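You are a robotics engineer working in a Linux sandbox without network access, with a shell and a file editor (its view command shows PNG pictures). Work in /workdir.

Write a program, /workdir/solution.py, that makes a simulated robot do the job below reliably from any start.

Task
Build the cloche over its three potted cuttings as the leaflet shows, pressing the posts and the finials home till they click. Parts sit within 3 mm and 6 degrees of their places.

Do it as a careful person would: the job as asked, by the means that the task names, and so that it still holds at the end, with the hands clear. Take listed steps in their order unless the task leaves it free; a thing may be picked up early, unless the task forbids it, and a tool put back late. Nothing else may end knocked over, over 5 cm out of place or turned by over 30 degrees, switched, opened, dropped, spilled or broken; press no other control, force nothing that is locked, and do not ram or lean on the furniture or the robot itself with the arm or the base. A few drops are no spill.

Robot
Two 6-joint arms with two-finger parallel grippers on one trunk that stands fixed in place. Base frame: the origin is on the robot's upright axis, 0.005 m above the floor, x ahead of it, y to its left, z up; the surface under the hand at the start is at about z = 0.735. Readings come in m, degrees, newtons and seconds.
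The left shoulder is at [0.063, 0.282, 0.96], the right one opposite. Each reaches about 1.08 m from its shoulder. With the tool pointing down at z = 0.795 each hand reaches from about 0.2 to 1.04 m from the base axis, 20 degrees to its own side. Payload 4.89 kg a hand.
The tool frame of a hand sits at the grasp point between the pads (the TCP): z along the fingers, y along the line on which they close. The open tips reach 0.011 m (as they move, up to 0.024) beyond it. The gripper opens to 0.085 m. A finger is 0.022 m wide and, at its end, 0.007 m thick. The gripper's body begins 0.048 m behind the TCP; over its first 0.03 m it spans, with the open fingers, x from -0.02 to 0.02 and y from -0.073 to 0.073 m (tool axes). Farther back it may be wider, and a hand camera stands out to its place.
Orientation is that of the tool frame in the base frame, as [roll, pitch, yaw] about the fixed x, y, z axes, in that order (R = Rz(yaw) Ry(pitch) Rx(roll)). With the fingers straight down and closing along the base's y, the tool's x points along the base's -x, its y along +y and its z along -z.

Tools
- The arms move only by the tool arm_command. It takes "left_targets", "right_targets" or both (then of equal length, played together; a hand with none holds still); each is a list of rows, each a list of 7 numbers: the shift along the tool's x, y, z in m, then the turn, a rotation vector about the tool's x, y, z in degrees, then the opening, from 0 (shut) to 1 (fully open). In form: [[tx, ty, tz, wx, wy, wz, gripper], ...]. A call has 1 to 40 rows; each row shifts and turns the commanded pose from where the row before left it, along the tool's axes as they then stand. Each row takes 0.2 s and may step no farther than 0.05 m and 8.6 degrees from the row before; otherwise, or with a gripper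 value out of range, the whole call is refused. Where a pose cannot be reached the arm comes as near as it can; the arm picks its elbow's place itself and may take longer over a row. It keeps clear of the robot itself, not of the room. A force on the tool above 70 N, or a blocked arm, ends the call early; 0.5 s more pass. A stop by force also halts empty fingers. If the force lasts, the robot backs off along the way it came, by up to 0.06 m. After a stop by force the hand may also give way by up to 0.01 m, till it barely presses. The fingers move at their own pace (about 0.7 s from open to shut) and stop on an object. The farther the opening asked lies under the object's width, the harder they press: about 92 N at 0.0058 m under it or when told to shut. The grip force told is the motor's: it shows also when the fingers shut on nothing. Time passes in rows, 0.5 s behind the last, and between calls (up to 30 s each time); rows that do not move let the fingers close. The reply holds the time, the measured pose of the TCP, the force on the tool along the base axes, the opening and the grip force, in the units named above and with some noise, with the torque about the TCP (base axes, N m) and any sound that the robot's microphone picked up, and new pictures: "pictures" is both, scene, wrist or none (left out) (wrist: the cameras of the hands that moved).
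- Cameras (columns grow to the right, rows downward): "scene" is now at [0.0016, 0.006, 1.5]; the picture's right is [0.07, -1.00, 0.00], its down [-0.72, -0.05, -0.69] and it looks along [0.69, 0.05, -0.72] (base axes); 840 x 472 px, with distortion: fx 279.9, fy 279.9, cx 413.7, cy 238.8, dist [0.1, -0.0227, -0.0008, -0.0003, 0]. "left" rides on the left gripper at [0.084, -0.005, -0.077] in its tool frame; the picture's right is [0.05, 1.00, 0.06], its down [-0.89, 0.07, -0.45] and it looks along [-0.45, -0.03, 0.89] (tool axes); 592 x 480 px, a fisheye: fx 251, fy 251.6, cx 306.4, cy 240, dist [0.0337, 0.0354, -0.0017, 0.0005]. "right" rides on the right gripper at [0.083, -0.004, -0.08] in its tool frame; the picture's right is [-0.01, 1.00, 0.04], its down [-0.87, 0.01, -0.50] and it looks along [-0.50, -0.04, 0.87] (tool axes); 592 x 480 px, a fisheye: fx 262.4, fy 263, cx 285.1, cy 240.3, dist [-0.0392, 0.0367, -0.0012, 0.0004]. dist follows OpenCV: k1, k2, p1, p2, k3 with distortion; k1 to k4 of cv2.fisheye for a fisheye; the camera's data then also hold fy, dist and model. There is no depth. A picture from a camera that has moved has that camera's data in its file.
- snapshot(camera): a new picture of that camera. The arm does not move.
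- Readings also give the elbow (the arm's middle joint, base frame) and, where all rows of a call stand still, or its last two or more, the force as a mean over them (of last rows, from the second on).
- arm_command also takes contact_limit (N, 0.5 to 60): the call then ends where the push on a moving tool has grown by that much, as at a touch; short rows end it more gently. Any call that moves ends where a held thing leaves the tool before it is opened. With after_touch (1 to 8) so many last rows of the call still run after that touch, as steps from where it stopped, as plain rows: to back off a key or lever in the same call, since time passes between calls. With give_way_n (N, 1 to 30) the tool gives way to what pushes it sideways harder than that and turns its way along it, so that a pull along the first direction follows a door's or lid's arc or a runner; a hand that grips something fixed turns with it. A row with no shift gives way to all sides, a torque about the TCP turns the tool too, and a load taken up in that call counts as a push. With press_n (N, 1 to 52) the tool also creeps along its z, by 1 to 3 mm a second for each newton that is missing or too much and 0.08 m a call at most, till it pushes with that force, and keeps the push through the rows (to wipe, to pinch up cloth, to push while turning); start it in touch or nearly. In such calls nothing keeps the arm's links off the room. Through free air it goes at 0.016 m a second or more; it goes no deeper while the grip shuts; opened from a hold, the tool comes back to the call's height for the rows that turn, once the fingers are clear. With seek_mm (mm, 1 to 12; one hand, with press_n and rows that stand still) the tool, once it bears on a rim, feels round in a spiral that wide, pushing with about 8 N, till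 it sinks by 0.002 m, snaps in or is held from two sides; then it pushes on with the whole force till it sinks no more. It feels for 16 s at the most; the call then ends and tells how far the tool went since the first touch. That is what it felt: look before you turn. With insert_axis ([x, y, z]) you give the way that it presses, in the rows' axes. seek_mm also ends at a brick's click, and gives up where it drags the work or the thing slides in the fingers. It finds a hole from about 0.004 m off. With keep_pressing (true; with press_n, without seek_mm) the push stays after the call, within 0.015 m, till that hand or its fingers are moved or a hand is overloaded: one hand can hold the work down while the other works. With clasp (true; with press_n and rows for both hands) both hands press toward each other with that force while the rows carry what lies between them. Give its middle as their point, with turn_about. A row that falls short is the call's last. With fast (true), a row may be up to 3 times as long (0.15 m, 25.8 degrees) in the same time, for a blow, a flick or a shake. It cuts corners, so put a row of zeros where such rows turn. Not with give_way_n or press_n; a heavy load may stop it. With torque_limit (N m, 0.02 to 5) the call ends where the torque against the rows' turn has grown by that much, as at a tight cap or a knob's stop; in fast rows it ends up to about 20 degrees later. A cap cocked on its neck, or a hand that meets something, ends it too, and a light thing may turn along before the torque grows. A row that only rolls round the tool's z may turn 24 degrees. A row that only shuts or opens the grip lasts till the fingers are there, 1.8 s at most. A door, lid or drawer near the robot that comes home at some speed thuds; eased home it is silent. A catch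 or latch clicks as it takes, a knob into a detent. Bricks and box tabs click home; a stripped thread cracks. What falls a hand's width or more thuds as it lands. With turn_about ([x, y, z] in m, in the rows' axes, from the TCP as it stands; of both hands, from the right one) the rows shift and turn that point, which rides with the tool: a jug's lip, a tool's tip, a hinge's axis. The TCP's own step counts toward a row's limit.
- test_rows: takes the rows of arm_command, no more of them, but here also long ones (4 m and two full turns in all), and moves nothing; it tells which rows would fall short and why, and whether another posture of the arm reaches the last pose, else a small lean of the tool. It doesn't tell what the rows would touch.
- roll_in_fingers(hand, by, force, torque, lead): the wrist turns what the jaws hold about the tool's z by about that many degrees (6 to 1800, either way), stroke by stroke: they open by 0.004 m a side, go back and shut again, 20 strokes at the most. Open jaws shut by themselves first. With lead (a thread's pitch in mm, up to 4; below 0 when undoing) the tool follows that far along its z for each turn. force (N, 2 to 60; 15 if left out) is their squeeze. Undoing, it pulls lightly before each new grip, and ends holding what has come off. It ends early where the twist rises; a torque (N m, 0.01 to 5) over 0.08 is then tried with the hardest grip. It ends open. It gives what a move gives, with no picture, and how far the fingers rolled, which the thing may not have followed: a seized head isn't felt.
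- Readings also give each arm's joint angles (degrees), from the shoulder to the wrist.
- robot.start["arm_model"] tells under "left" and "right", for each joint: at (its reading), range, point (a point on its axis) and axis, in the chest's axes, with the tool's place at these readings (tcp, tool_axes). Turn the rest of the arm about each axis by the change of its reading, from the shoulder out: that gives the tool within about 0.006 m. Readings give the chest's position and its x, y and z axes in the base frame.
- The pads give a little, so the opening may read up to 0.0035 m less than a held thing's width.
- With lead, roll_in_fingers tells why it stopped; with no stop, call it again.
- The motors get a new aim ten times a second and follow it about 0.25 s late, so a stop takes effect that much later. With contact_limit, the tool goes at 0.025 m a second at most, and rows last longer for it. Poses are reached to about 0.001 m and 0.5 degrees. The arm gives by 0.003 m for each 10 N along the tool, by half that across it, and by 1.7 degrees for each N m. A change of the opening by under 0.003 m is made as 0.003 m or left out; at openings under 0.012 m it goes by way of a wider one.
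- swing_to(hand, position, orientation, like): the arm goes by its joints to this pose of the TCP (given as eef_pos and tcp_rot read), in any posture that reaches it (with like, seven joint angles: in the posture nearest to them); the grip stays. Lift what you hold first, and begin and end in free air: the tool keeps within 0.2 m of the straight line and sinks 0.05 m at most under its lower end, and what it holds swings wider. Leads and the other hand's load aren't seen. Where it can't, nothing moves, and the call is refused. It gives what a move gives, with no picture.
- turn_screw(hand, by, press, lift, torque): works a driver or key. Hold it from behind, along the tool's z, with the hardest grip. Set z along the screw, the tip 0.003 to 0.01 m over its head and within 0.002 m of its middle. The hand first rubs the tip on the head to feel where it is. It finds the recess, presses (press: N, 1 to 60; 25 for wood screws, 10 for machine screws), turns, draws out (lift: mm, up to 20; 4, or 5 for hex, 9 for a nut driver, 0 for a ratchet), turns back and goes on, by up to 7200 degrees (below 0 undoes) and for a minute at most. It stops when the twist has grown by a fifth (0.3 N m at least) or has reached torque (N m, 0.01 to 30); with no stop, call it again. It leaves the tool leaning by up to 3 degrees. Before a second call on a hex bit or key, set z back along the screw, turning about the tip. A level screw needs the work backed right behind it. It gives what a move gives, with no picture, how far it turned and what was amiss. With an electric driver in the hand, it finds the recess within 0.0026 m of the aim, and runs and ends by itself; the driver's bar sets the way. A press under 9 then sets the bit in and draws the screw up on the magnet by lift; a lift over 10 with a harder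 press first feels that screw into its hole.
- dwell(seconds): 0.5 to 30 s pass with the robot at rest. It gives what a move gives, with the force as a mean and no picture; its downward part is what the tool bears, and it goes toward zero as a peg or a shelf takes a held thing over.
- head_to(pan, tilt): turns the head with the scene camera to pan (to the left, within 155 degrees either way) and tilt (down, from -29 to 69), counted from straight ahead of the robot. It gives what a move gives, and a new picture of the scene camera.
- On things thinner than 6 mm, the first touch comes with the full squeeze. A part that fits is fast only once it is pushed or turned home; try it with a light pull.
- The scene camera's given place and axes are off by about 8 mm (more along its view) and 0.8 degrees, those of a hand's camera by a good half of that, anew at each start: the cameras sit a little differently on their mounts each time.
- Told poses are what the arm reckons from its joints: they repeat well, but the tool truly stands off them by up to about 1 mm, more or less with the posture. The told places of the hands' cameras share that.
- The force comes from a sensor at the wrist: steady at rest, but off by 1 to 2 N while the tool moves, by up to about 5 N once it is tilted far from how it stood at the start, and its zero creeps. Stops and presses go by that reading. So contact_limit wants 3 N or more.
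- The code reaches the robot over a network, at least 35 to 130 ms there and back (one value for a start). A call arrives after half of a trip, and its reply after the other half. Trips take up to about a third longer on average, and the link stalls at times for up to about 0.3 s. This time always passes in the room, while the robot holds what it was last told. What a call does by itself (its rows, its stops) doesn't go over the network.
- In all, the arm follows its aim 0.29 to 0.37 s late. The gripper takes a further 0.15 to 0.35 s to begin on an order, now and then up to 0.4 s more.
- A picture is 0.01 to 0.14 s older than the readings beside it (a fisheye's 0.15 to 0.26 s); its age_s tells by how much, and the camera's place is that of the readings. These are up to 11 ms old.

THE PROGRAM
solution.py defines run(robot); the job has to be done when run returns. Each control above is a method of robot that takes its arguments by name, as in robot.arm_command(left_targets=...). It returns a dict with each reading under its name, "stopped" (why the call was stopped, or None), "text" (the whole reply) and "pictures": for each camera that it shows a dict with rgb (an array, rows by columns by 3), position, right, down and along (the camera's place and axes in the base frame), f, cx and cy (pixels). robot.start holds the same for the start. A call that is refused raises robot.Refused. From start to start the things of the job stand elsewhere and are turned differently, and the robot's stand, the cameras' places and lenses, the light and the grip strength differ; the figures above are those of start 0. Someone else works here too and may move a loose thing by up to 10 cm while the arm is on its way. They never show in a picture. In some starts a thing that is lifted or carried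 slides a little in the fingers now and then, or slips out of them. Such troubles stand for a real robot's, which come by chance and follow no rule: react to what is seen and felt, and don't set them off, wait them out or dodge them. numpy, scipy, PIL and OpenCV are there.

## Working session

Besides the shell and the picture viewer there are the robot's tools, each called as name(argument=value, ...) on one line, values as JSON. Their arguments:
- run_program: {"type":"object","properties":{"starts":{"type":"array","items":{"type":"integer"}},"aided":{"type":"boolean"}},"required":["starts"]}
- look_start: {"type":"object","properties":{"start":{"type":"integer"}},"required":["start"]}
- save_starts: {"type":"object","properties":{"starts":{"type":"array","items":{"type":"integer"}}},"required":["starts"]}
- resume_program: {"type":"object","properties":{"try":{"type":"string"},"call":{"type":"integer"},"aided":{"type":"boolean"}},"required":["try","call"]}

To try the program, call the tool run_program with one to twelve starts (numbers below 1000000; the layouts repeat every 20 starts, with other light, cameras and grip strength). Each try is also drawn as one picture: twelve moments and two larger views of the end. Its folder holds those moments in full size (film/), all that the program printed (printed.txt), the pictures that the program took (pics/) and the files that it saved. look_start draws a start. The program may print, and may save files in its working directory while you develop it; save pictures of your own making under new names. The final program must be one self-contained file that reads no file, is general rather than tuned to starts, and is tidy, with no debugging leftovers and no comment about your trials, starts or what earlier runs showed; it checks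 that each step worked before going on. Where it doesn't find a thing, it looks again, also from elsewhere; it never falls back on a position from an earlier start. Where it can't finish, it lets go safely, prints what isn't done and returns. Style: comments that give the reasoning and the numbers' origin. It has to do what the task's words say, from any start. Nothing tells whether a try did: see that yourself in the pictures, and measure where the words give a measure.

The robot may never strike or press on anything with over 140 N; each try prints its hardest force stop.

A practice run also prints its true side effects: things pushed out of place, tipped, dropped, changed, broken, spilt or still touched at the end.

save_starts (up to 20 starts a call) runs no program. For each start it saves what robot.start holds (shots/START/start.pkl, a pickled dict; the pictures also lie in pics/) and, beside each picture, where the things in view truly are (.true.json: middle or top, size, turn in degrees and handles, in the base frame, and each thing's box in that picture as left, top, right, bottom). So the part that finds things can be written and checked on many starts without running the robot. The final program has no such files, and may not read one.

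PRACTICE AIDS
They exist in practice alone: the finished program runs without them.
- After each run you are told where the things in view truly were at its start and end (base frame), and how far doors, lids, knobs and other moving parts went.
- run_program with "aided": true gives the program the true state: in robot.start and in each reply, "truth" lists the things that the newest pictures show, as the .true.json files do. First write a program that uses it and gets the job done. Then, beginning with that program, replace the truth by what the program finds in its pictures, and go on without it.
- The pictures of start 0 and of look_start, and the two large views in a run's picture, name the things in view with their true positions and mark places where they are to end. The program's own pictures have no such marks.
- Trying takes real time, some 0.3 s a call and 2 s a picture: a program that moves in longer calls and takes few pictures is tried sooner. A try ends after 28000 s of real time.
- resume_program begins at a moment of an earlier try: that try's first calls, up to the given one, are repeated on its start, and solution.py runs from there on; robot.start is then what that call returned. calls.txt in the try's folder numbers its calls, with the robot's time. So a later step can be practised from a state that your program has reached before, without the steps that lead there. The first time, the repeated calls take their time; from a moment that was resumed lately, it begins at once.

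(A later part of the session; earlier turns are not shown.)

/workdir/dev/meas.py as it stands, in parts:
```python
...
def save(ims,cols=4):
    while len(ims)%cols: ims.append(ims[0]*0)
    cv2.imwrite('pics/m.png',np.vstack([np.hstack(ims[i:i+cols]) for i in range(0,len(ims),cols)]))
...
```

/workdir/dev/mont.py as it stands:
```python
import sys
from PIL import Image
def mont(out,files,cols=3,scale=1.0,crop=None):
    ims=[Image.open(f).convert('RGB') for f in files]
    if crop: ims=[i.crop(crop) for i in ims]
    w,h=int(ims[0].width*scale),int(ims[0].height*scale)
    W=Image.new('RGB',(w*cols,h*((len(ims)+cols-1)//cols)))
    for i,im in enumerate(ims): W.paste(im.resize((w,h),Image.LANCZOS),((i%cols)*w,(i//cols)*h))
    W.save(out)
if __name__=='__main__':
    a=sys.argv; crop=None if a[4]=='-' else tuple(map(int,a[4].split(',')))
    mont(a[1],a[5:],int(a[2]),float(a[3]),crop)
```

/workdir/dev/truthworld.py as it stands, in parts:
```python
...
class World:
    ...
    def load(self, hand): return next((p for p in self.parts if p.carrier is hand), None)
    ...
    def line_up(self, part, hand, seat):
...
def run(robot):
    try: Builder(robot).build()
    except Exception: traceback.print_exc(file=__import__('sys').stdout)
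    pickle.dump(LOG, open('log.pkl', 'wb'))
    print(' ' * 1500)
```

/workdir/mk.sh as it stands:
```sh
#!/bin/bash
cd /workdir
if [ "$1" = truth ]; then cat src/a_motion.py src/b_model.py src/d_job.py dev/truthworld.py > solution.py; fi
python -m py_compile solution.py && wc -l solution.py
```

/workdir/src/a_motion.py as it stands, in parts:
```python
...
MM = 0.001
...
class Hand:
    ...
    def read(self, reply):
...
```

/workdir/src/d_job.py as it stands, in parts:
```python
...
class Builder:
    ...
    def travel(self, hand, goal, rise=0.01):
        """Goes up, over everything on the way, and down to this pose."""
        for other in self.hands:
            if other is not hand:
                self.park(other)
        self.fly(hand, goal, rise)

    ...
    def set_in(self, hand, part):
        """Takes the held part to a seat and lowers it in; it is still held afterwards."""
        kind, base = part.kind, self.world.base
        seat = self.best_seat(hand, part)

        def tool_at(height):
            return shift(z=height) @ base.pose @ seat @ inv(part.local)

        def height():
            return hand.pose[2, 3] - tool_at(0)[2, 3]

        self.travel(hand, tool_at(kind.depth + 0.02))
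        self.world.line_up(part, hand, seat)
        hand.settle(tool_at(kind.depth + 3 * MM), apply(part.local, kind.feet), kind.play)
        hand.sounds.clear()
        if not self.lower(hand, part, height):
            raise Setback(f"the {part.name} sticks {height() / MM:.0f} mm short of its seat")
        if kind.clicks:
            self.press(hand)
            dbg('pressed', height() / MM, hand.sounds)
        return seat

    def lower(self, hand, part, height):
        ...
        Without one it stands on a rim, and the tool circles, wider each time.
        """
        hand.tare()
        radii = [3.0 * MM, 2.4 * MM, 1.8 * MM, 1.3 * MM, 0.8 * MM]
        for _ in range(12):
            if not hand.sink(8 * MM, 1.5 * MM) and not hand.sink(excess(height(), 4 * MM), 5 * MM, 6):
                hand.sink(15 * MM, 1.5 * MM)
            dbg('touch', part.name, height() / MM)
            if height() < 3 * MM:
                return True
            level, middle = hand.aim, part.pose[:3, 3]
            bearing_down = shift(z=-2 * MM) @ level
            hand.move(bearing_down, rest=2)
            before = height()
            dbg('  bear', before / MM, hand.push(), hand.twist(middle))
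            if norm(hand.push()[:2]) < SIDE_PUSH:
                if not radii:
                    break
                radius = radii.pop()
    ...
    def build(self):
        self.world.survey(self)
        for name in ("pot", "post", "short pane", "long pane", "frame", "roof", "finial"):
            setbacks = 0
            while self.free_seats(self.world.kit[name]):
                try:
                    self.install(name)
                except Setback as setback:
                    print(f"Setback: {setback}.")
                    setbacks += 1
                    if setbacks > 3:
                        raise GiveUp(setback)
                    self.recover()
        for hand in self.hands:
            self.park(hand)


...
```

run_program(starts=[0,1,2,3], aided=true)

```text
start 0: the program ran to its end; ended at 556 s after 381 calls; force stops 0; side effects: none; picture: runs/012_start0/film.png
truly, at the start (base frame, m): cloche base middle [0.727, 0.09, 0.747], turned -74.0 degrees; potted coleus cutting middle [0.866, 0.036, 0.776], turned -39.0 degrees; potted coleus cutting middle [0.569, 0.085, 0.776], turned -111.0 degrees; potted coleus cutting middle [0.865, -0.049, 0.776], turned -126.0 degrees; short acrylic pane middle [0.693, 0.383, 0.793], turned 55.0 degrees; short acrylic pane middle [0.72, 0.364, 0.793], turned 55.0 degrees; long acrylic pane middle [0.748, 0.345, 0.793], turned 55.0 degrees; long acrylic pane middle [0.775, 0.326, 0.793], turned 55.0 degrees; cloche top frame middle [0.685, -0.192, 0.742], turned -68.0 degrees; cloche roof middle [0.952, -0.165, 0.773], turned -172.0 degrees; grooved post middle [0.602, 0.443, 0.806], turned 163.0 degrees; grooved post middle [0.596, 0.396, 0.806], turned 167.0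 degrees; grooved post middle [0.589, 0.35, 0.806], turned -126.0 degrees; grooved post middle [0.582, 0.304, 0.806], turned 105.0 degrees; brass finial middle [0.557, -0.197, 0.742], turned -154.0 degrees; brass finial middle [0.777, -0.431, 0.742], turned -10.0 degrees
truly, at the end (base frame, m): cloche base middle [0.692, 0.071, 0.747], turned -73.0 degrees; potted coleus cutting middle [0.692, 0.071, 0.784], turned -133.0 degrees; potted coleus cutting middle [0.678, 0.117, 0.784], turned -88.0 degrees; potted coleus cutting middle [0.707, 0.025, 0.784], turned -148.0 degrees; short acrylic pane middle [0.717, -0.009, 0.81], turned 17.0 degrees; short acrylic pane middle [0.668, 0.152, 0.81], turned 17.0 degrees; long acrylic pane middle [0.638, 0.055, 0.81], turned -73.0 degrees; long acrylic pane middle [0.746, 0.088, 0.81], turned -73.0 degrees; cloche top frame middle [0.692, 0.071, 0.869], turned 107.0 degrees; cloche roof middle [0.692, 0.071, 0.906], turned -73.0 degrees; grooved post middle [0.614, 0.135, 0.809], turned 107.0 degrees; grooved post middle [0.721, 0.168, 0.809], turned 107.0 degrees; grooved post middle [0.663, -0.026, 0.809], turned -163.0 degrees; grooved post middle [0.77, 0.007, 0.809], turned -163.0 degrees; brass finial middle [0.557, -0.197, 0.742], turned -154.0 degrees; brass finial middle [0.777, -0.431, 0.742], turned -10.0 degrees
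t 11.609
Setback: the finial is never where it was last seen.
    finial cost 11.609
Setback: the finial is never where it was last seen.
    finial cost 11.609
Setback: the finial is never where it was last seen.
    finial cost 11.609
Setback: the finial is never where it was last seen.
Traceback (most recent call last):
  File "solution.py", line 758, in build
    self.install(name)
    ~~~~~~~~~~~~^^^^^^
  File "solution.py", line 735, in install
    hand = self.pick(part, goals)
  File "solution.py", line 553, in pick
    raise Setback(f"the {part.name} is never where it was last seen")
<run_path>.Setback: the finial is never where it was last seen

During handling of the above exception, another exception occurred:

Traceback (most recent call last):
  File "solution.py", line 858, in run
    try: Builder(robot).build()
         ~~~~~~~~~~~~~~~~~~~~^^
  File "solution.py", line 763, in build
    raise GiveUp(setback)
<run_path>.GiveUp: the finial is never where it was last seen

start 1: the program ran to its end; ended at 654 s after 403 calls; force stops 0; side effects: none; picture: runs/012_start1/film.png
truly, at the start (base frame, m): cloche base middle [0.64, 0.061, 0.742], turned -74.0 degrees; potted coleus cutting middle [0.509, 0.057, 0.771], turned 30.0 degrees; potted coleus cutting middle [0.832, 0.034, 0.771], turned 126.0 degrees; potted coleus cutting middle [0.688, -0.358, 0.771], turned -86.0 degrees; short acrylic pane middle [0.602, 0.304, 0.787], turned -76.0 degrees; short acrylic pane middle [0.634, 0.312, 0.787], turned 104.0 degrees; long acrylic pane middle [0.666, 0.32, 0.787], turned 104.0 degrees; long acrylic pane middle [0.699, 0.328, 0.787], turned 104.0 degrees; cloche top frame middle [0.581, -0.207, 0.737], turned -102.0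 degrees; cloche roof middle [0.792, -0.191, 0.768], turned -173.0 degrees; grooved post middle [0.519, 0.365, 0.8], turned -102.0 degrees; grooved post middle [0.516, 0.319, 0.8], turned 134.0 degrees; grooved post middle [0.513, 0.273, 0.8], turned -68.0 degrees; grooved post middle [0.51, 0.227, 0.8], turned -151.0 degrees; brass finial middle [0.579, -0.37, 0.738], turned 144.0 degrees; brass finial middle [0.529, -0.045, 0.738], turned -60.0 degrees
truly, at the end (base frame, m): cloche base middle [0.642, 0.06, 0.742], turned -73.0 degrees; potted coleus cutting middle [0.628, 0.106, 0.779], turned -30.0 degrees; potted coleus cutting middle [0.641, 0.059, 0.779], turned 108.0 degrees; potted coleus cutting middle [0.656, 0.015, 0.779], turned -29.0 degrees; short acrylic pane middle [0.666, -0.02, 0.804], turned 17.0 degrees; short acrylic pane middle [0.617, 0.14, 0.804], turned -163.0 degrees; long acrylic pane middle [0.589, 0.044, 0.804], turned 107.0 degrees; long acrylic pane middle [0.695, 0.076, 0.804], turned 107.0 degrees; cloche top frame middle [0.641, 0.06, 0.863], turned -73.0 degrees; cloche roof middle [0.64, 0.061, 0.9], turned -73.0 degrees; grooved post middle [0.67, 0.156, 0.803], turned -163.0 degrees; grooved post middle [0.564, 0.123, 0.803], turned 107.0 degrees; grooved post middle [0.719, -0.003, 0.803], turned -163.0 degrees; grooved post middle [0.613, -0.036, 0.803], turned -163.0 degrees; brass finial middle [0.655, -0.004, 0.933], turned 114.0 degrees; brass finial middle [0.624, 0.126, 0.933], turned -88.0 degrees
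.05] 0.007
      wiggle 1.3 5.464 [-4.46  1.87  0.62] 0.004
    touch finial 4.464
      bear 3.764 [-0.76  1.21  2.44] -0.033
      wiggle 1.8 3.564 [-3.4   0.66  1.22] 0.002
    touch finial 1.464
      push [-1.7   1.2  57.38] 14.3
    pressed -0.336 []
SET finial [10.04 -0.98 14.3 ] 180
    finial cost 14.067
    grip finial right 14.8 [  0.52 -44.9   56.12] 50.2
    SLIP finial [-0.32  0.28  0.52] 180 -0.1 14.8
    touch finial 9.402
      bear 9.302 [-0.02 -0.33  4.31] 0.049
      wiggle 0.8 9.402 [-1.53 -0.56  4.55] 0.002
    touch finial 9.602
      bear 9.502 [-0.24 -0.14  4.16] 0.016
      wiggle 1.3 9.402 [-1.5  -1.38  5.  ] 0.011
    touch finial 9.402
      bear 9.302 [-0.26 -0.27  4.1 ] 0.025
      wiggle 1.8 7.002 [ 0.18 -0.68 -0.06] -0.009
    touch finial 4.602
      bear 4.102 [ 0.37 -0.97  1.2 ] -0.005
      wiggle 2.4 3.602 [-0.29  0.07 -0.43] -0.045
    touch finial 1.002
      push [-1.3  -0.8  56.87] 14.8
    pressed -0.098 []
SET finial [12.04 -2.81 14.3 ] 180

start 2: the program ran to its end; ended at 554 s after 346 calls; force stops 0; side effects: cl finial is still touched; picture: runs/012_start2/film.png
truly, at the start (base frame, m): cloche base middle [0.69, 0.075, 0.746], turned -70.0 degrees; potted coleus cutting middle [0.527, 0.167, 0.777], turned 39.0 degrees; potted coleus cutting middle [0.815, 0.054, 0.777], turned -98.0 degrees; potted coleus cutting middle [0.517, 0.091, 0.777], turned -38.0 degrees; short acrylic pane middle [0.667, 0.284, 0.794], turned 109.0 degrees; short acrylic pane middle [0.7, 0.296, 0.794], turned 109.0 degrees; long acrylic pane middle [0.733, 0.307, 0.794], turned 109.0 degrees; long acrylic pane middle [0.766, 0.318, 0.794], turned 109.0 degrees; cloche top frame middle [0.643, -0.184,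 0.74], turned -81.0 degrees; cloche roof middle [0.84, -0.139, 0.773], turned -95.0 degrees; grooved post middle [0.509, 0.387, 0.807], turned 41.0 degrees; grooved post middle [0.51, 0.339, 0.807], turned -1.0 degrees; grooved post middle [0.512, 0.29, 0.807], turned -85.0 degrees; grooved post middle [0.513, 0.242, 0.807], turned -47.0 degrees; brass finial middle [0.784, -0.329, 0.741], turned -61.0 degrees; brass finial middle [0.633, -0.393, 0.741], turned 85.0 degrees
truly, at the end (base frame, m): cloche base middle [0.69, 0.075, 0.746], turned -70.0 degrees; potted coleus cutting middle [0.691, 0.074, 0.784], turned 81.0 degrees; potted coleus cutting middle [0.673, 0.122, 0.784], turned -70.0 degrees; potted coleus cutting middle [0.707, 0.028, 0.784], turned -129.0 degrees; short acrylic pane middle [0.66, 0.157, 0.811], turned -160.0 degrees; short acrylic pane middle [0.72, -0.007, 0.811], turned -160.0 degrees; long acrylic pane middle [0.745, 0.095, 0.811], turned 110.0 degrees; long acrylic pane middle [0.635, 0.055, 0.811], turned 110.0 degrees; cloche top frame middle [0.691, 0.074, 0.872], turned -70.0 degrees; cloche roof middle [0.691, 0.074, 0.912], turned -71.0 degrees; grooved post middle [0.666, -0.027, 0.81], turned -70.0 degrees; grooved post middle [0.606, 0.137, 0.81], turned -70.0 degrees; grooved post middle [0.775, 0.013, 0.81], turned -160.0 degrees; grooved post middle [0.715, 0.177, 0.81], turned -70.0 degrees; brass finial middle [0.784, -0.329, 0.741], turned -61.0 degrees; brass finial middle [0.667, 0.143, 0.95], turned -73.0 degrees
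nstall(name)
    ~~~~~~~~~~~~^^^^^^
  File "solution.py", line 736, in install
    seat = self.set_in(hand, part)
  File "solution.py", line 593, in set_in
    raise Setback(f"the {part.name} sticks {height() / MM:.0f} mm short of its seat")
<run_path>.Setback: the finial sticks 3 mm short of its seat

During handling of the above exception, another exception occurred:

Traceback (most recent call last):
  File "solution.py", line 858, in run
    try: Builder(robot).build()
         ~~~~~~~~~~~~~~~~~~~~^^
  File "solution.py", line 764, in build
    self.recover()
    ~~~~~~~~~~~~^^
  File "solution.py", line 748, in recover
    self.world.lost(part, hand)
    ~~~~~~~~~~~~~~~^^^^^^^^^^^^
  File "solution.py", line 851, in lost
    if part.name != 'finial' and part.pose[2, 2] < .9 or hand.width > part.kind.width - 2.5 * MM: raise GiveUp('lost')
                                                                                                  ^^^^^^^^^^^^^^^^^^^^
<run_path>.GiveUp: lost

start 3: the program ran to its end; ended at 414 s after 249 calls; force stops 0; side effects: cl pane is still touched; picture: runs/012_start3/film.png
truly, at the start (base frame, m): cloche base middle [0.702, 0.116, 0.749], turned -87.0 degrees; potted coleus cutting middle [0.513, 0.02, 0.779], turned -155.0 degrees; potted coleus cutting middle [0.485, 0.122, 0.779], turned -5.0 degrees; potted coleus cutting middle [0.491, -0.345, 0.779], turned 63.0 degrees; short acrylic pane middle [0.562, 0.32, 0.797], turned 118.0 degrees; short acrylic pane middle [0.593, 0.337, 0.797], turned 118.0 degrees; long acrylic pane middle [0.624, 0.354, 0.797], turned 118.0 degrees; long acrylic pane middle [0.655, 0.371, 0.797], turned 118.0 degrees; cloche top frame middle [0.535, -0.168,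 0.743], turned -92.0 degrees; cloche roof middle [0.706, -0.212, 0.776], turned -106.0 degrees; grooved post middle [0.419, 0.384, 0.81], turned -47.0 degrees; grooved post middle [0.429, 0.336, 0.81], turned -134.0 degrees; grooved post middle [0.439, 0.288, 0.81], turned 82.0 degrees; grooved post middle [0.449, 0.24, 0.81], turned -116.0 degrees; brass finial middle [0.437, -0.21, 0.744], turned -108.0 degrees; brass finial middle [0.587, -0.323, 0.744], turned -16.0 degrees
truly, at the end (base frame, m): cloche base middle [0.667, 0.095, 0.749], turned -87.0 degrees; potted coleus cutting middle [0.663, 0.146, 0.787], turned -88.0 degrees; potted coleus cutting middle [0.67, 0.045, 0.787], turned 33.0 degrees; potted coleus cutting middle [0.666, 0.096, 0.787], turned 101.0 degrees; short acrylic pane middle [0.662, 0.183, 0.814], turned -177.0 degrees; short acrylic pane middle [0.67, 0.007, 0.814], turned -177.0 degrees; long acrylic pane middle [0.624, 0.354, 0.797], turned 118.0 degrees; long acrylic pane middle [0.655, 0.371, 0.797], turned 118.0 degrees; cloche top frame middle [0.535, -0.168, 0.743], turned -92.0 degrees; cloche roof middle [0.706, -0.212, 0.776], turned -106.0 degrees; grooved post middle [0.721, 0.186, 0.813], turned 3.0 degrees; grooved post middle [0.73, 0.01, 0.813], turned -177.0 degrees; grooved post middle [0.603, 0.18, 0.813], turned 3.0 degrees; grooved post middle [0.612, 0.004, 0.813], turned -87.0 degrees; brass finial middle [0.437, -0.21, 0.744], turned -108.0 degrees; brass finial middle [0.587, -0.323, 0.744], turned -16.0 degrees
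ll(name)
    ~~~~~~~~~~~~^^^^^^
  File "solution.py", line 736, in install
    seat = self.set_in(hand, part)
  File "solution.py", line 593, in set_in
    raise Setback(f"the {part.name} sticks {height() / MM:.0f} mm short of its seat")
<run_path>.Setback: the short pane sticks 3 mm short of its seat

During handling of the above exception, another exception occurred:

Traceback (most recent call last):
  File "solution.py", line 858, in run
    try: Builder(robot).build()
         ~~~~~~~~~~~~~~~~~~~~^^
  File "solution.py", line 764, in build
    self.recover()
    ~~~~~~~~~~~~^^
  File "solution.py", line 748, in recover
    self.world.lost(part, hand)
    ~~~~~~~~~~~~~~~^^^^^^^^^^^^
  File "solution.py", line 851, in lost
    if part.name != 'finial' and part.pose[2, 2] < .9 or hand.width > part.kind.width - 2.5 * MM: raise GiveUp('lost')
                                                                                                  ^^^^^^^^^^^^^^^^^^^^
<run_path>.GiveUp: lost
```

```bash
cd /workdir; for d in $(ls -d runs/* | tail -4); do echo == $d; grep -E "SLIP|MOVED|LOST|Setback|GiveUp|Error|recover|not in" $d/printed.txt | cut -c1-250; done
```

```text
== runs/012_start0
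MOVED base [5. 1. 0.]
Setback: the finial is never where it was last seen.
Setback: the finial is never where it was last seen.
Setback: the finial is never where it was last seen.
Setback: the finial is never where it was last seen.
    raise Setback(f"the {part.name} is never where it was last seen")
<run_path>.Setback: the finial is never where it was last seen
    raise GiveUp(setback)
<run_path>.GiveUp: the finial is never where it was last seen
== runs/012_start1
    SLIP post [-0.37  0.33 19.06] 0 0.1 18.5
    SLIP finial [-0.39 -0.46  0.4 ] 179 7.0 14.8
    SLIP finial [-0.32  0.28  0.52] 180 -0.1 14.8
== runs/012_start2
Setback: the finial sticks 3 mm short of its seat.
    recover 15.6 []
LOST finial believed [666.79 143.84 934.06] table 0.733 [([0.784, -0.329, 0.741], 90, -61.0), ([0.667, 0.143, 0.95], 16, -73.0)]
    raise Setback(f"the {part.name} sticks {height() / MM:.0f} mm short of its seat")
<run_path>.Setback: the finial sticks 3 mm short of its seat
    self.recover()
  File "solution.py", line 748, in recover
    if part.name != 'finial' and part.pose[2, 2] < .9 or hand.width > part.kind.width - 2.5 * MM: raise GiveUp('lost')
<run_path>.GiveUp: lost
== runs/012_start3
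    SLIP pot [ 1.63 -0.33  0.3 ] 4 -7.0 40.9
    SLIP post [-0.87 -0.57 19.86] 0 0.1 19.6
Setback: the short pane sticks 3 mm short of its seat.
    recover 3.9 []
LOST short pane believed [670.2    7.38 764.76] table 0.736 [([0.662, 0.183, 0.814], 0, -177.0), ([0.67, 0.007, 0.814], 0, -177.0)]
    raise Setback(f"the {part.name} sticks {height() / MM:.0f} mm short of its seat")
<run_path>.Setback: the short pane sticks 3 mm short of its seat
    self.recover()
  File "solution.py", line 748, in recover
    if part.name != 'finial' and part.pose[2, 2] < .9 or hand.width > part.kind.width - 2.5 * MM: raise GiveUp('lost')
<run_path>.GiveUp: lost
```

```bash
cd /workdir && P=runs/012_start1/pics; Q=runs/012_start2/pics; python dev/mont.py /tmp/m.png 3 0.9 - $(ls $P/*.png | tail -4) $(ls $Q/*.png | tail -5); for i in 1 2; do sed -n '/grip frame/,$p' runs/012_start$i/printed.txt | head -48 | cut -c1-120; done; sed -n '/grip short/,$p' runs/012_start3/printed.txt | head -20 | cut -c1-120
```

```text
    grip frame right 20.4 [  0.42  -0.02 -67.37] 0.224
    inhand frame [-0.33 -0.29  0.7 ] 0 -0.2 20.4
    touch frame 0.617
SET frame [0.   0.   0.62] 0
    grip roof right 11.2 [ 0.68 -0.2   0.06] 0.224
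    inhand roof [ 0.97 -0.16  0.13] 1 0.1 11.2
    touch roof 0.228
SET roof [ 0.96 -0.28  0.63] 0
    finial cost 11.678
    grip finial left 14.8 [  0.71 -12.25 169.58] 50.0
    SLIP finial [-0.39 -0.46  0.4 ] 179 7.0 14.8
    touch finial 9.764
      bear 9.764 [ 0.01 -0.11  4.37] 0.0
      wiggle 0.8 7.864 [-1.14  0.71  0.25] 0.015
    touch finial 6.564
      bear 5.664 [-0.81  1.43  2.05] 0.007
      wiggle 1.3 5.464 [-4.46  1.87  0.62] 0.004
    touch finial 4.464
      bear 3.764 [-0.76  1.21  2.44] -0.033
      wiggle 1.8 3.564 [-3.4   0.66  1.22] 0.002
    touch finial 1.464
      push [-1.7   1.2  57.38] 14.3
    pressed -0.336 []
SET finial [10.04 -0.98 14.3 ] 180
    finial cost 14.067
    grip finial right 14.8 [  0.52 -44.9   56.12] 50.2
    SLIP finial [-0.32  0.28  0.52] 180 -0.1 14.8
    touch finial 9.402
      bear 9.302 [-0.02 -0.33  4.31] 0.049
      wiggle 0.8 9.402 [-1.53 -0.56  4.55] 0.002
    touch finial 9.602
      bear 9.502 [-0.24 -0.14  4.16] 0.016
      wiggle 1.3 9.402 [-1.5  -1.38  5.  ] 0.011
    touch finial 9.402
      bear 9.302 [-0.26 -0.27  4.1 ] 0.025
      wiggle 1.8 7.002 [ 0.18 -0.68 -0.06] -0.009
    touch finial 4.602
      bear 4.102 [ 0.37 -0.97  1.2 ] -0.005
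      wiggle 2.4 3.602 [-0.29  0.07 -0.43] -0.045
    touch finial 1.002
      push [-1.3  -0.8  56.87] 14.8
    pressed -0.098 []
SET finial [12.04 -2.81 14.3 ] 180
                                                                                                                        
    grip frame right 21.1 [  0.48  -0.   -89.23] 0.3
    inhand frame [ 0.13 -0.19 -0.59] 0 0.2 21.1
    touch frame 0.868
SET frame [0.   0.   1.67] 0
    grip roof right 11.7 [  0.74  -0.05 -74.69] 0.2
    inhand roof [-0.42 -0.92 -0.09] 0 0.2 11.7
    touch roof 1.04
SET roof [-0.94  0.34  0.34] 0
    finial cost 11.436
    grip finial right 15.6 [  0.54  48.14 -69.49] 50.0
    inhand finial [-0.42 -0.56 -0.09] 1 -2.0 15.6
    touch finial 10.199
      bear 10.099 [-0.58 -0.17  4.67] -0.021
      wiggle 0.8 9.799 [-1.51 -0.7   4.45] -0.022
    touch finial 9.899
      bear 9.799 [-0.2   0.21  4.51] 0.068
      wiggle 1.3 8.799 [-0.22 -0.78  3.81] 0.03
    touch finial 7.699
      bear 7.299 [-0.41 -0.7   2.66] -0.032
      wiggle 1.8 6.599 [-0.36  0.21  0.  ] 0.025
    touch finial 3.599
      bear 3.599 [-1.05 -0.09  4.45] -0.049
      wiggle 2.4 3.499 [-3.58 -0.75  4.28] -0.091
    touch finial 3.399
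      bear 3.399 [-0.45 -0.16  3.82] 0.011
      wiggle 3.0 3.299 [-5.19 -0.15  3.72] -0.114
    touch finial 3.299
      bear 3.299 [-1.87  0.19  3.31] -0.132
Setback: the finial sticks 3 mm short of its seat.
    recover 15.6 []
LOST finial believed [666.79 143.84 934.06] table 0.733 [([0.784, -0.329, 0.741], 90, -61.0), ([0.667, 0.143, 0.95], 16,
Traceback (most recent call last):
  File "solution.py", line 758, in build
    self.install(name)
    ~~~~~~~~~~~~^^^^^^
  File "solution.py", line 736, in install
    seat = self.set_in(hand, part)
  File "solution.py", line 593, in set_in
    raise Setback(f"the {part.name} sticks {height() / MM:.0f} mm short of its seat")
<run_path>.Setback: the finial sticks 3 mm short of its seat

During handling of the above exception, another exception occurred:

Traceback (most recent call last):
  File "solution.py", line 858, in run
    try: Builder(robot).build()
         ~~~~~~~~~~~~~~~~~~~~^^
  File "solution.py", line 764, in build
    grip short pane left 3.9 [ 0.44 -0.14 65.65] 0.224
SET short pane [-0.61  0.04 -0.44] 0
    grip short pane left 3.9 [ 0.46 -0.08 67.39] 0.2
    inhand short pane [ 1.07 -0.76  0.03] 0 -0.1 3.9
    touch short pane 3.622
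      bear 3.622 [-0.77  0.27  3.95] 0.031
      wiggle 0.8 3.622 [-2.33  0.78  4.33] 0.062
    touch short pane 3.422
      bear 3.422 [-0.59  0.18  3.83] 0.0
      wiggle 1.3 3.622 [-2.41  0.32  4.45] 0.072
    touch short pane 3.722
      bear 3.722 [-0.35 -0.12  3.19] 0.01
      wiggle 1.8 3.822 [-3.35 -0.79  4.04] 0.0
    touch short pane 3.522
      bear 3.522 [-0.43 -2.09  3.98] 0.059
      wiggle 2.4 3.722 [-3.97 -0.89  4.72] -0.029
    touch short pane 3.522
      bear 3.522 [-0.87 -0.2   3.37] 0.02
```

View /tmp/m.png

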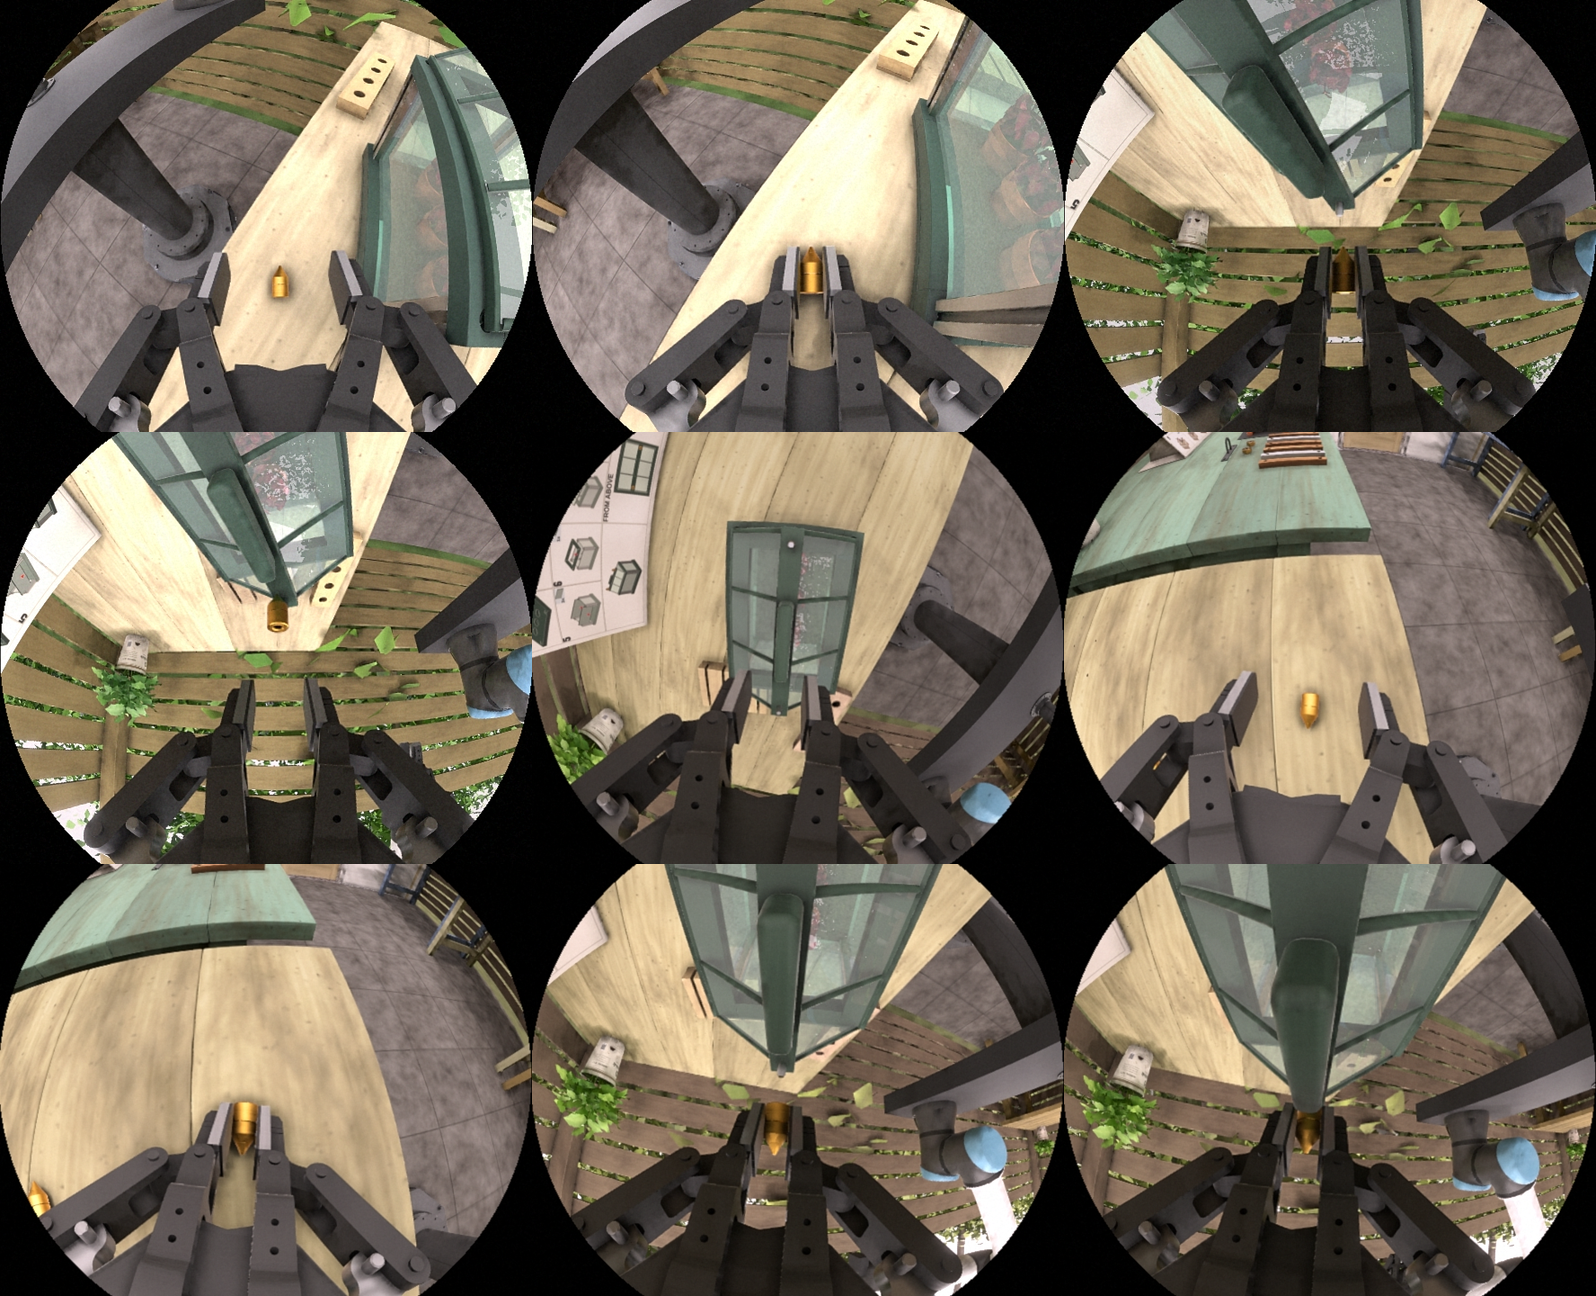

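```bash
cd /workdir && python - <<'EOF'
import pickle,glob
for s in (0,1,2):
    L=pickle.load(open(f'runs/012_start{s}/log.pkl','rb'))
    print([t for t in L[10]['truth'] if 'finial' in t['name']][0])
print({k:v for k,v in L[10]['pic'].items()})
print(set(t['name'] for l in L for t in l['truth']))
EOF
Q=runs/012_start2/pics; P=runs/012_start1/pics; python dev/mont.py /tmp/m.png 4 3 240,240,360,360 $(ls $Q/*.png | tail -4) $(ls $P/*.png | tail -4|head -2);python dev/mont.py /tmp/m2.png 2 3 240,160,360,280 $(ls $P/*.png | tail -2); python -c "
from PIL import Image
a=Image.open('/tmp/m.png');a.paste(Image.open('/tmp/m2.png'),(720,360));a.save('/tmp/m.png')"; cat dev/lib0.py
```

```text
{'name': 'brass finial', 'centre': [0.557, -0.197, 0.742], 'size': [0.015, 0.015, 0.029], 'yaw': -154.0, 'tilt': 90, 'foot_top_z': [0.735, 0.75]}
{'name': 'brass finial', 'centre': [0.579, -0.37, 0.738], 'size': [0.015, 0.015, 0.029], 'yaw': 144.0, 'tilt': 90, 'foot_top_z': [0.73, 0.745]}
{'name': 'brass finial', 'centre': [0.784, -0.329, 0.741], 'size': [0.016, 0.016, 0.03], 'yaw': -61.0, 'tilt': 90, 'foot_top_z': [0.733, 0.749]}
{'position': array([ 0.4974, -0.3543,  1.1125]), 'right': array([-0.0847,  0.9962, -0.0194]), 'down': array([0.8998, 0.0848, 0.428 ]), 'along': array([ 0.428 ,  0.0187, -0.9036]), 'f': 249.0, 'cx': 294.5, 'cy': 236.4, 'fy': 249.6, 'dist': array([ 0.0248,  0.0218, -0.0022,  0.0001]), 'model': 'fisheye', 'age_s': 0.185}
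{'brass finial', 'short acrylic pane', 'potted coleus cutting', 'grooved post', 'cloche top frame', 'cloche roof', 'cloche base', 'long acrylic pane'}
import pickle, time
import numpy as np, cv2
from scipy.spatial.transform import Rotation as Rot

def unit(v):
    v=np.asarray(v,float); return v/np.linalg.norm(v)
def Rz(a): return Rot.from_euler('z',a,degrees=True).as_matrix()
def Ry(a): return Rot.from_euler('y',a,degrees=True).as_matrix()
def Rx(a): return Rot.from_euler('x',a,degrees=True).as_matrix()
DOWN=np.diag([-1.,1,-1])
def down(yaw=0,pitch=0):
    "pitch>0: fingers point ahead (away from the camera side)"
    return Rz(yaw)@Ry(-pitch)@DOWN

class Cam:
    def __init__(s,p):
        s.rgb=p.get('rgb'); s.pos=np.array(p['position'],float)
        R=np.array([p['right'],p['down'],p['along']],float)
        u,_,vt=np.linalg.svd(R); s.R=u@vt
        s.K=np.array([[p['f'],0,p['cx']],[0,p['fy'],p['cy']],[0,0,1.]]); s.D=np.array(p['dist'],float); s.fish=p['model']=='fisheye'
    def proj(s,P):
        P=np.asarray(P,float); q=(P-s.pos)@s.R.T
        x,y,z=q[...,0],q[...,1],q[...,2]; D=s.D
        if s.fish:
            r=np.hypot(x,y)+1e-12; t=np.arctan2(r,z); t2=t*t
            k=t*(1+t2*(D[0]+t2*(D[1]+t2*(D[2]+t2*D[3]))))/r; a,b=x*k,y*k
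        else:
            x=x/z;y=y/z;r2=x*x+y*y;k=1+r2*(D[0]+r2*(D[1]+r2*D[4]))
            a=x*k+2*D[2]*x*y+D[3]*(r2+2*x*x); b=y*k+D[2]*(r2+2*y*y)+2*D[3]*x*y
        return np.stack([s.K[0,0]*a+s.K[0,2],s.K[1,1]*b+s.K[1,2]],-1)
    def ray(s,uv):
        uv=np.asarray(uv,float); p=uv.reshape(-1,1,2)
        n=(cv2.fisheye.undistortPoints(p,s.K,s.D) if s.fish else cv2.undistortPoints(p,s.K,s.D)).reshape(-1,2)
        d=np.c_[n,np.ones(len(n))]@s.R; d/=np.linalg.norm(d,axis=1)[:,None]
        return d.reshape(uv.shape[:-1]+(3,))
    def onz(s,uv,z):
        d=s.ray(uv); return s.pos+d*((z-s.pos[2])/d[...,2])[...,None]

class Arm:
    def __init__(s,robot,side):
        s.robot=robot; s.side=side; s.take(robot.start); s.cp,s.cR=s.p,s.R; s.g=min(1,s.w/0.085)
    def take(s,r):
        s.r=r; s.p=np.array(r[s.side+'_eef_pos']); s.R=Rot.from_euler('xyz',r[s.side+'_tcp_rot'],degrees=True).as_matrix()
        s.w=r[s.side+'_width']; s.F=np.array(r[s.side+'_wrist_force'])
    def rows(s,p,R,g,step=0.045,turn=8.):
        rv=Rot.from_matrix(s.cR.T@R).as_rotvec(degrees=True)
        n=int(max(1,np.ceil(np.linalg.norm(p-s.cp)/step),np.ceil(np.linalg.norm(rv)/turn)))
        out=[];Rc=s.cR;d=(p-s.cp)/n;dR=Rot.from_rotvec(rv/n,degrees=True).as_matrix()
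        for i in range(n):
            out.append([*map(float,Rc.T@d),*map(float,rv/n),float(g)]);Rc=Rc@dR
        return out
    def go(s,p=None,R=None,g=None,step=0.045,hold=0,pic=None,v=False,**kw):
        p=s.cp if p is None else np.array(p,float); R=s.cR if R is None else R; g=s.g if g is None else g
        rows=s.rows(p,R,g,step)+[[0,0,0,0,0,0,g]]*hold
        while rows:
            k=dict(kw)
            if pic and len(rows)<=40: k['pictures']=pic
            r=s.robot.arm_command(**{s.side+'_targets':rows[:40]},**k); rows=rows[40:]; s.take(r)
            if r['stopped']: break
        s.cp,s.cR,s.g=p,R,g
        if v or r['stopped']: print('GO',np.round(p,4),kw,'\n',brief(r,s.side))
        if r['stopped'] or 'press_n' in kw: s.cp,s.cR=s.p,s.R
        return r
def brief(r,side):
    o='left' if side=='right' else 'right'
    return ' | '.join(l for l in r['text'].split('\n') if not l.startswith((o+'_','chest','head',side+'_elbow',side+'_joint')))
```

View /tmp/m.png

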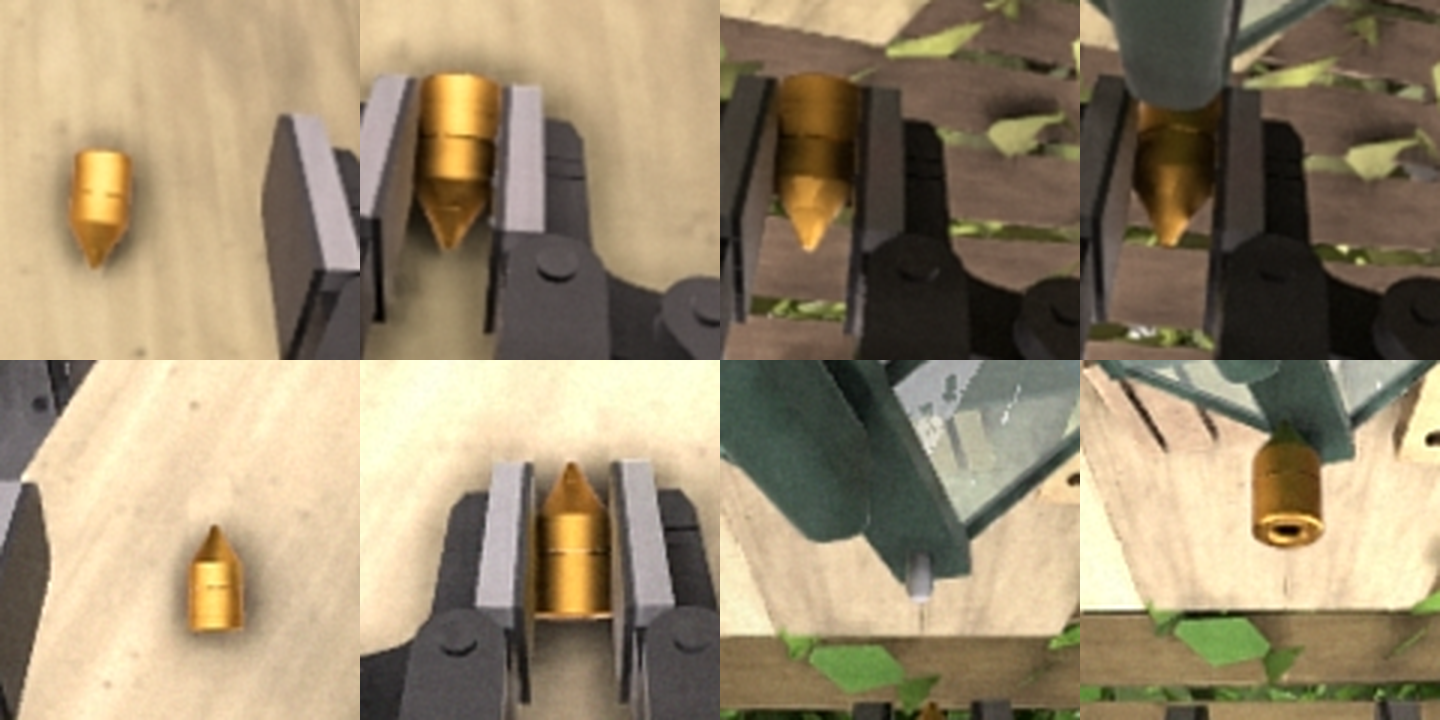

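```bash
cd /workdir && python - <<'EOF'
s=open('src/d_job.py').read()
s=s.replace('''            if height() < 3 * MM:
                return True
            level''','''            if height() > 3 * MM and _ == 0:
                self.world.line_up(part, hand, None)
            if height() < 3 * MM:
                return True
            level''')
s=s.replace('"frame", "roof", "finial"):','"frame", "roof"):')
s=s.replace("self.travel(hand, tool_at(kind.depth + 0.02))","self.travel(hand, tool_at(kind.depth + 0.025))")
open('src/d_job.py','w').write(s)
s=open('dev/truthworld.py').read()
s=s.replace("print(' ' * 1500)","print('.' * 1500)")
open('dev/truthworld.py','w').write(s)
EOF
./mk.sh truth
```

```text
863 solution.py
```

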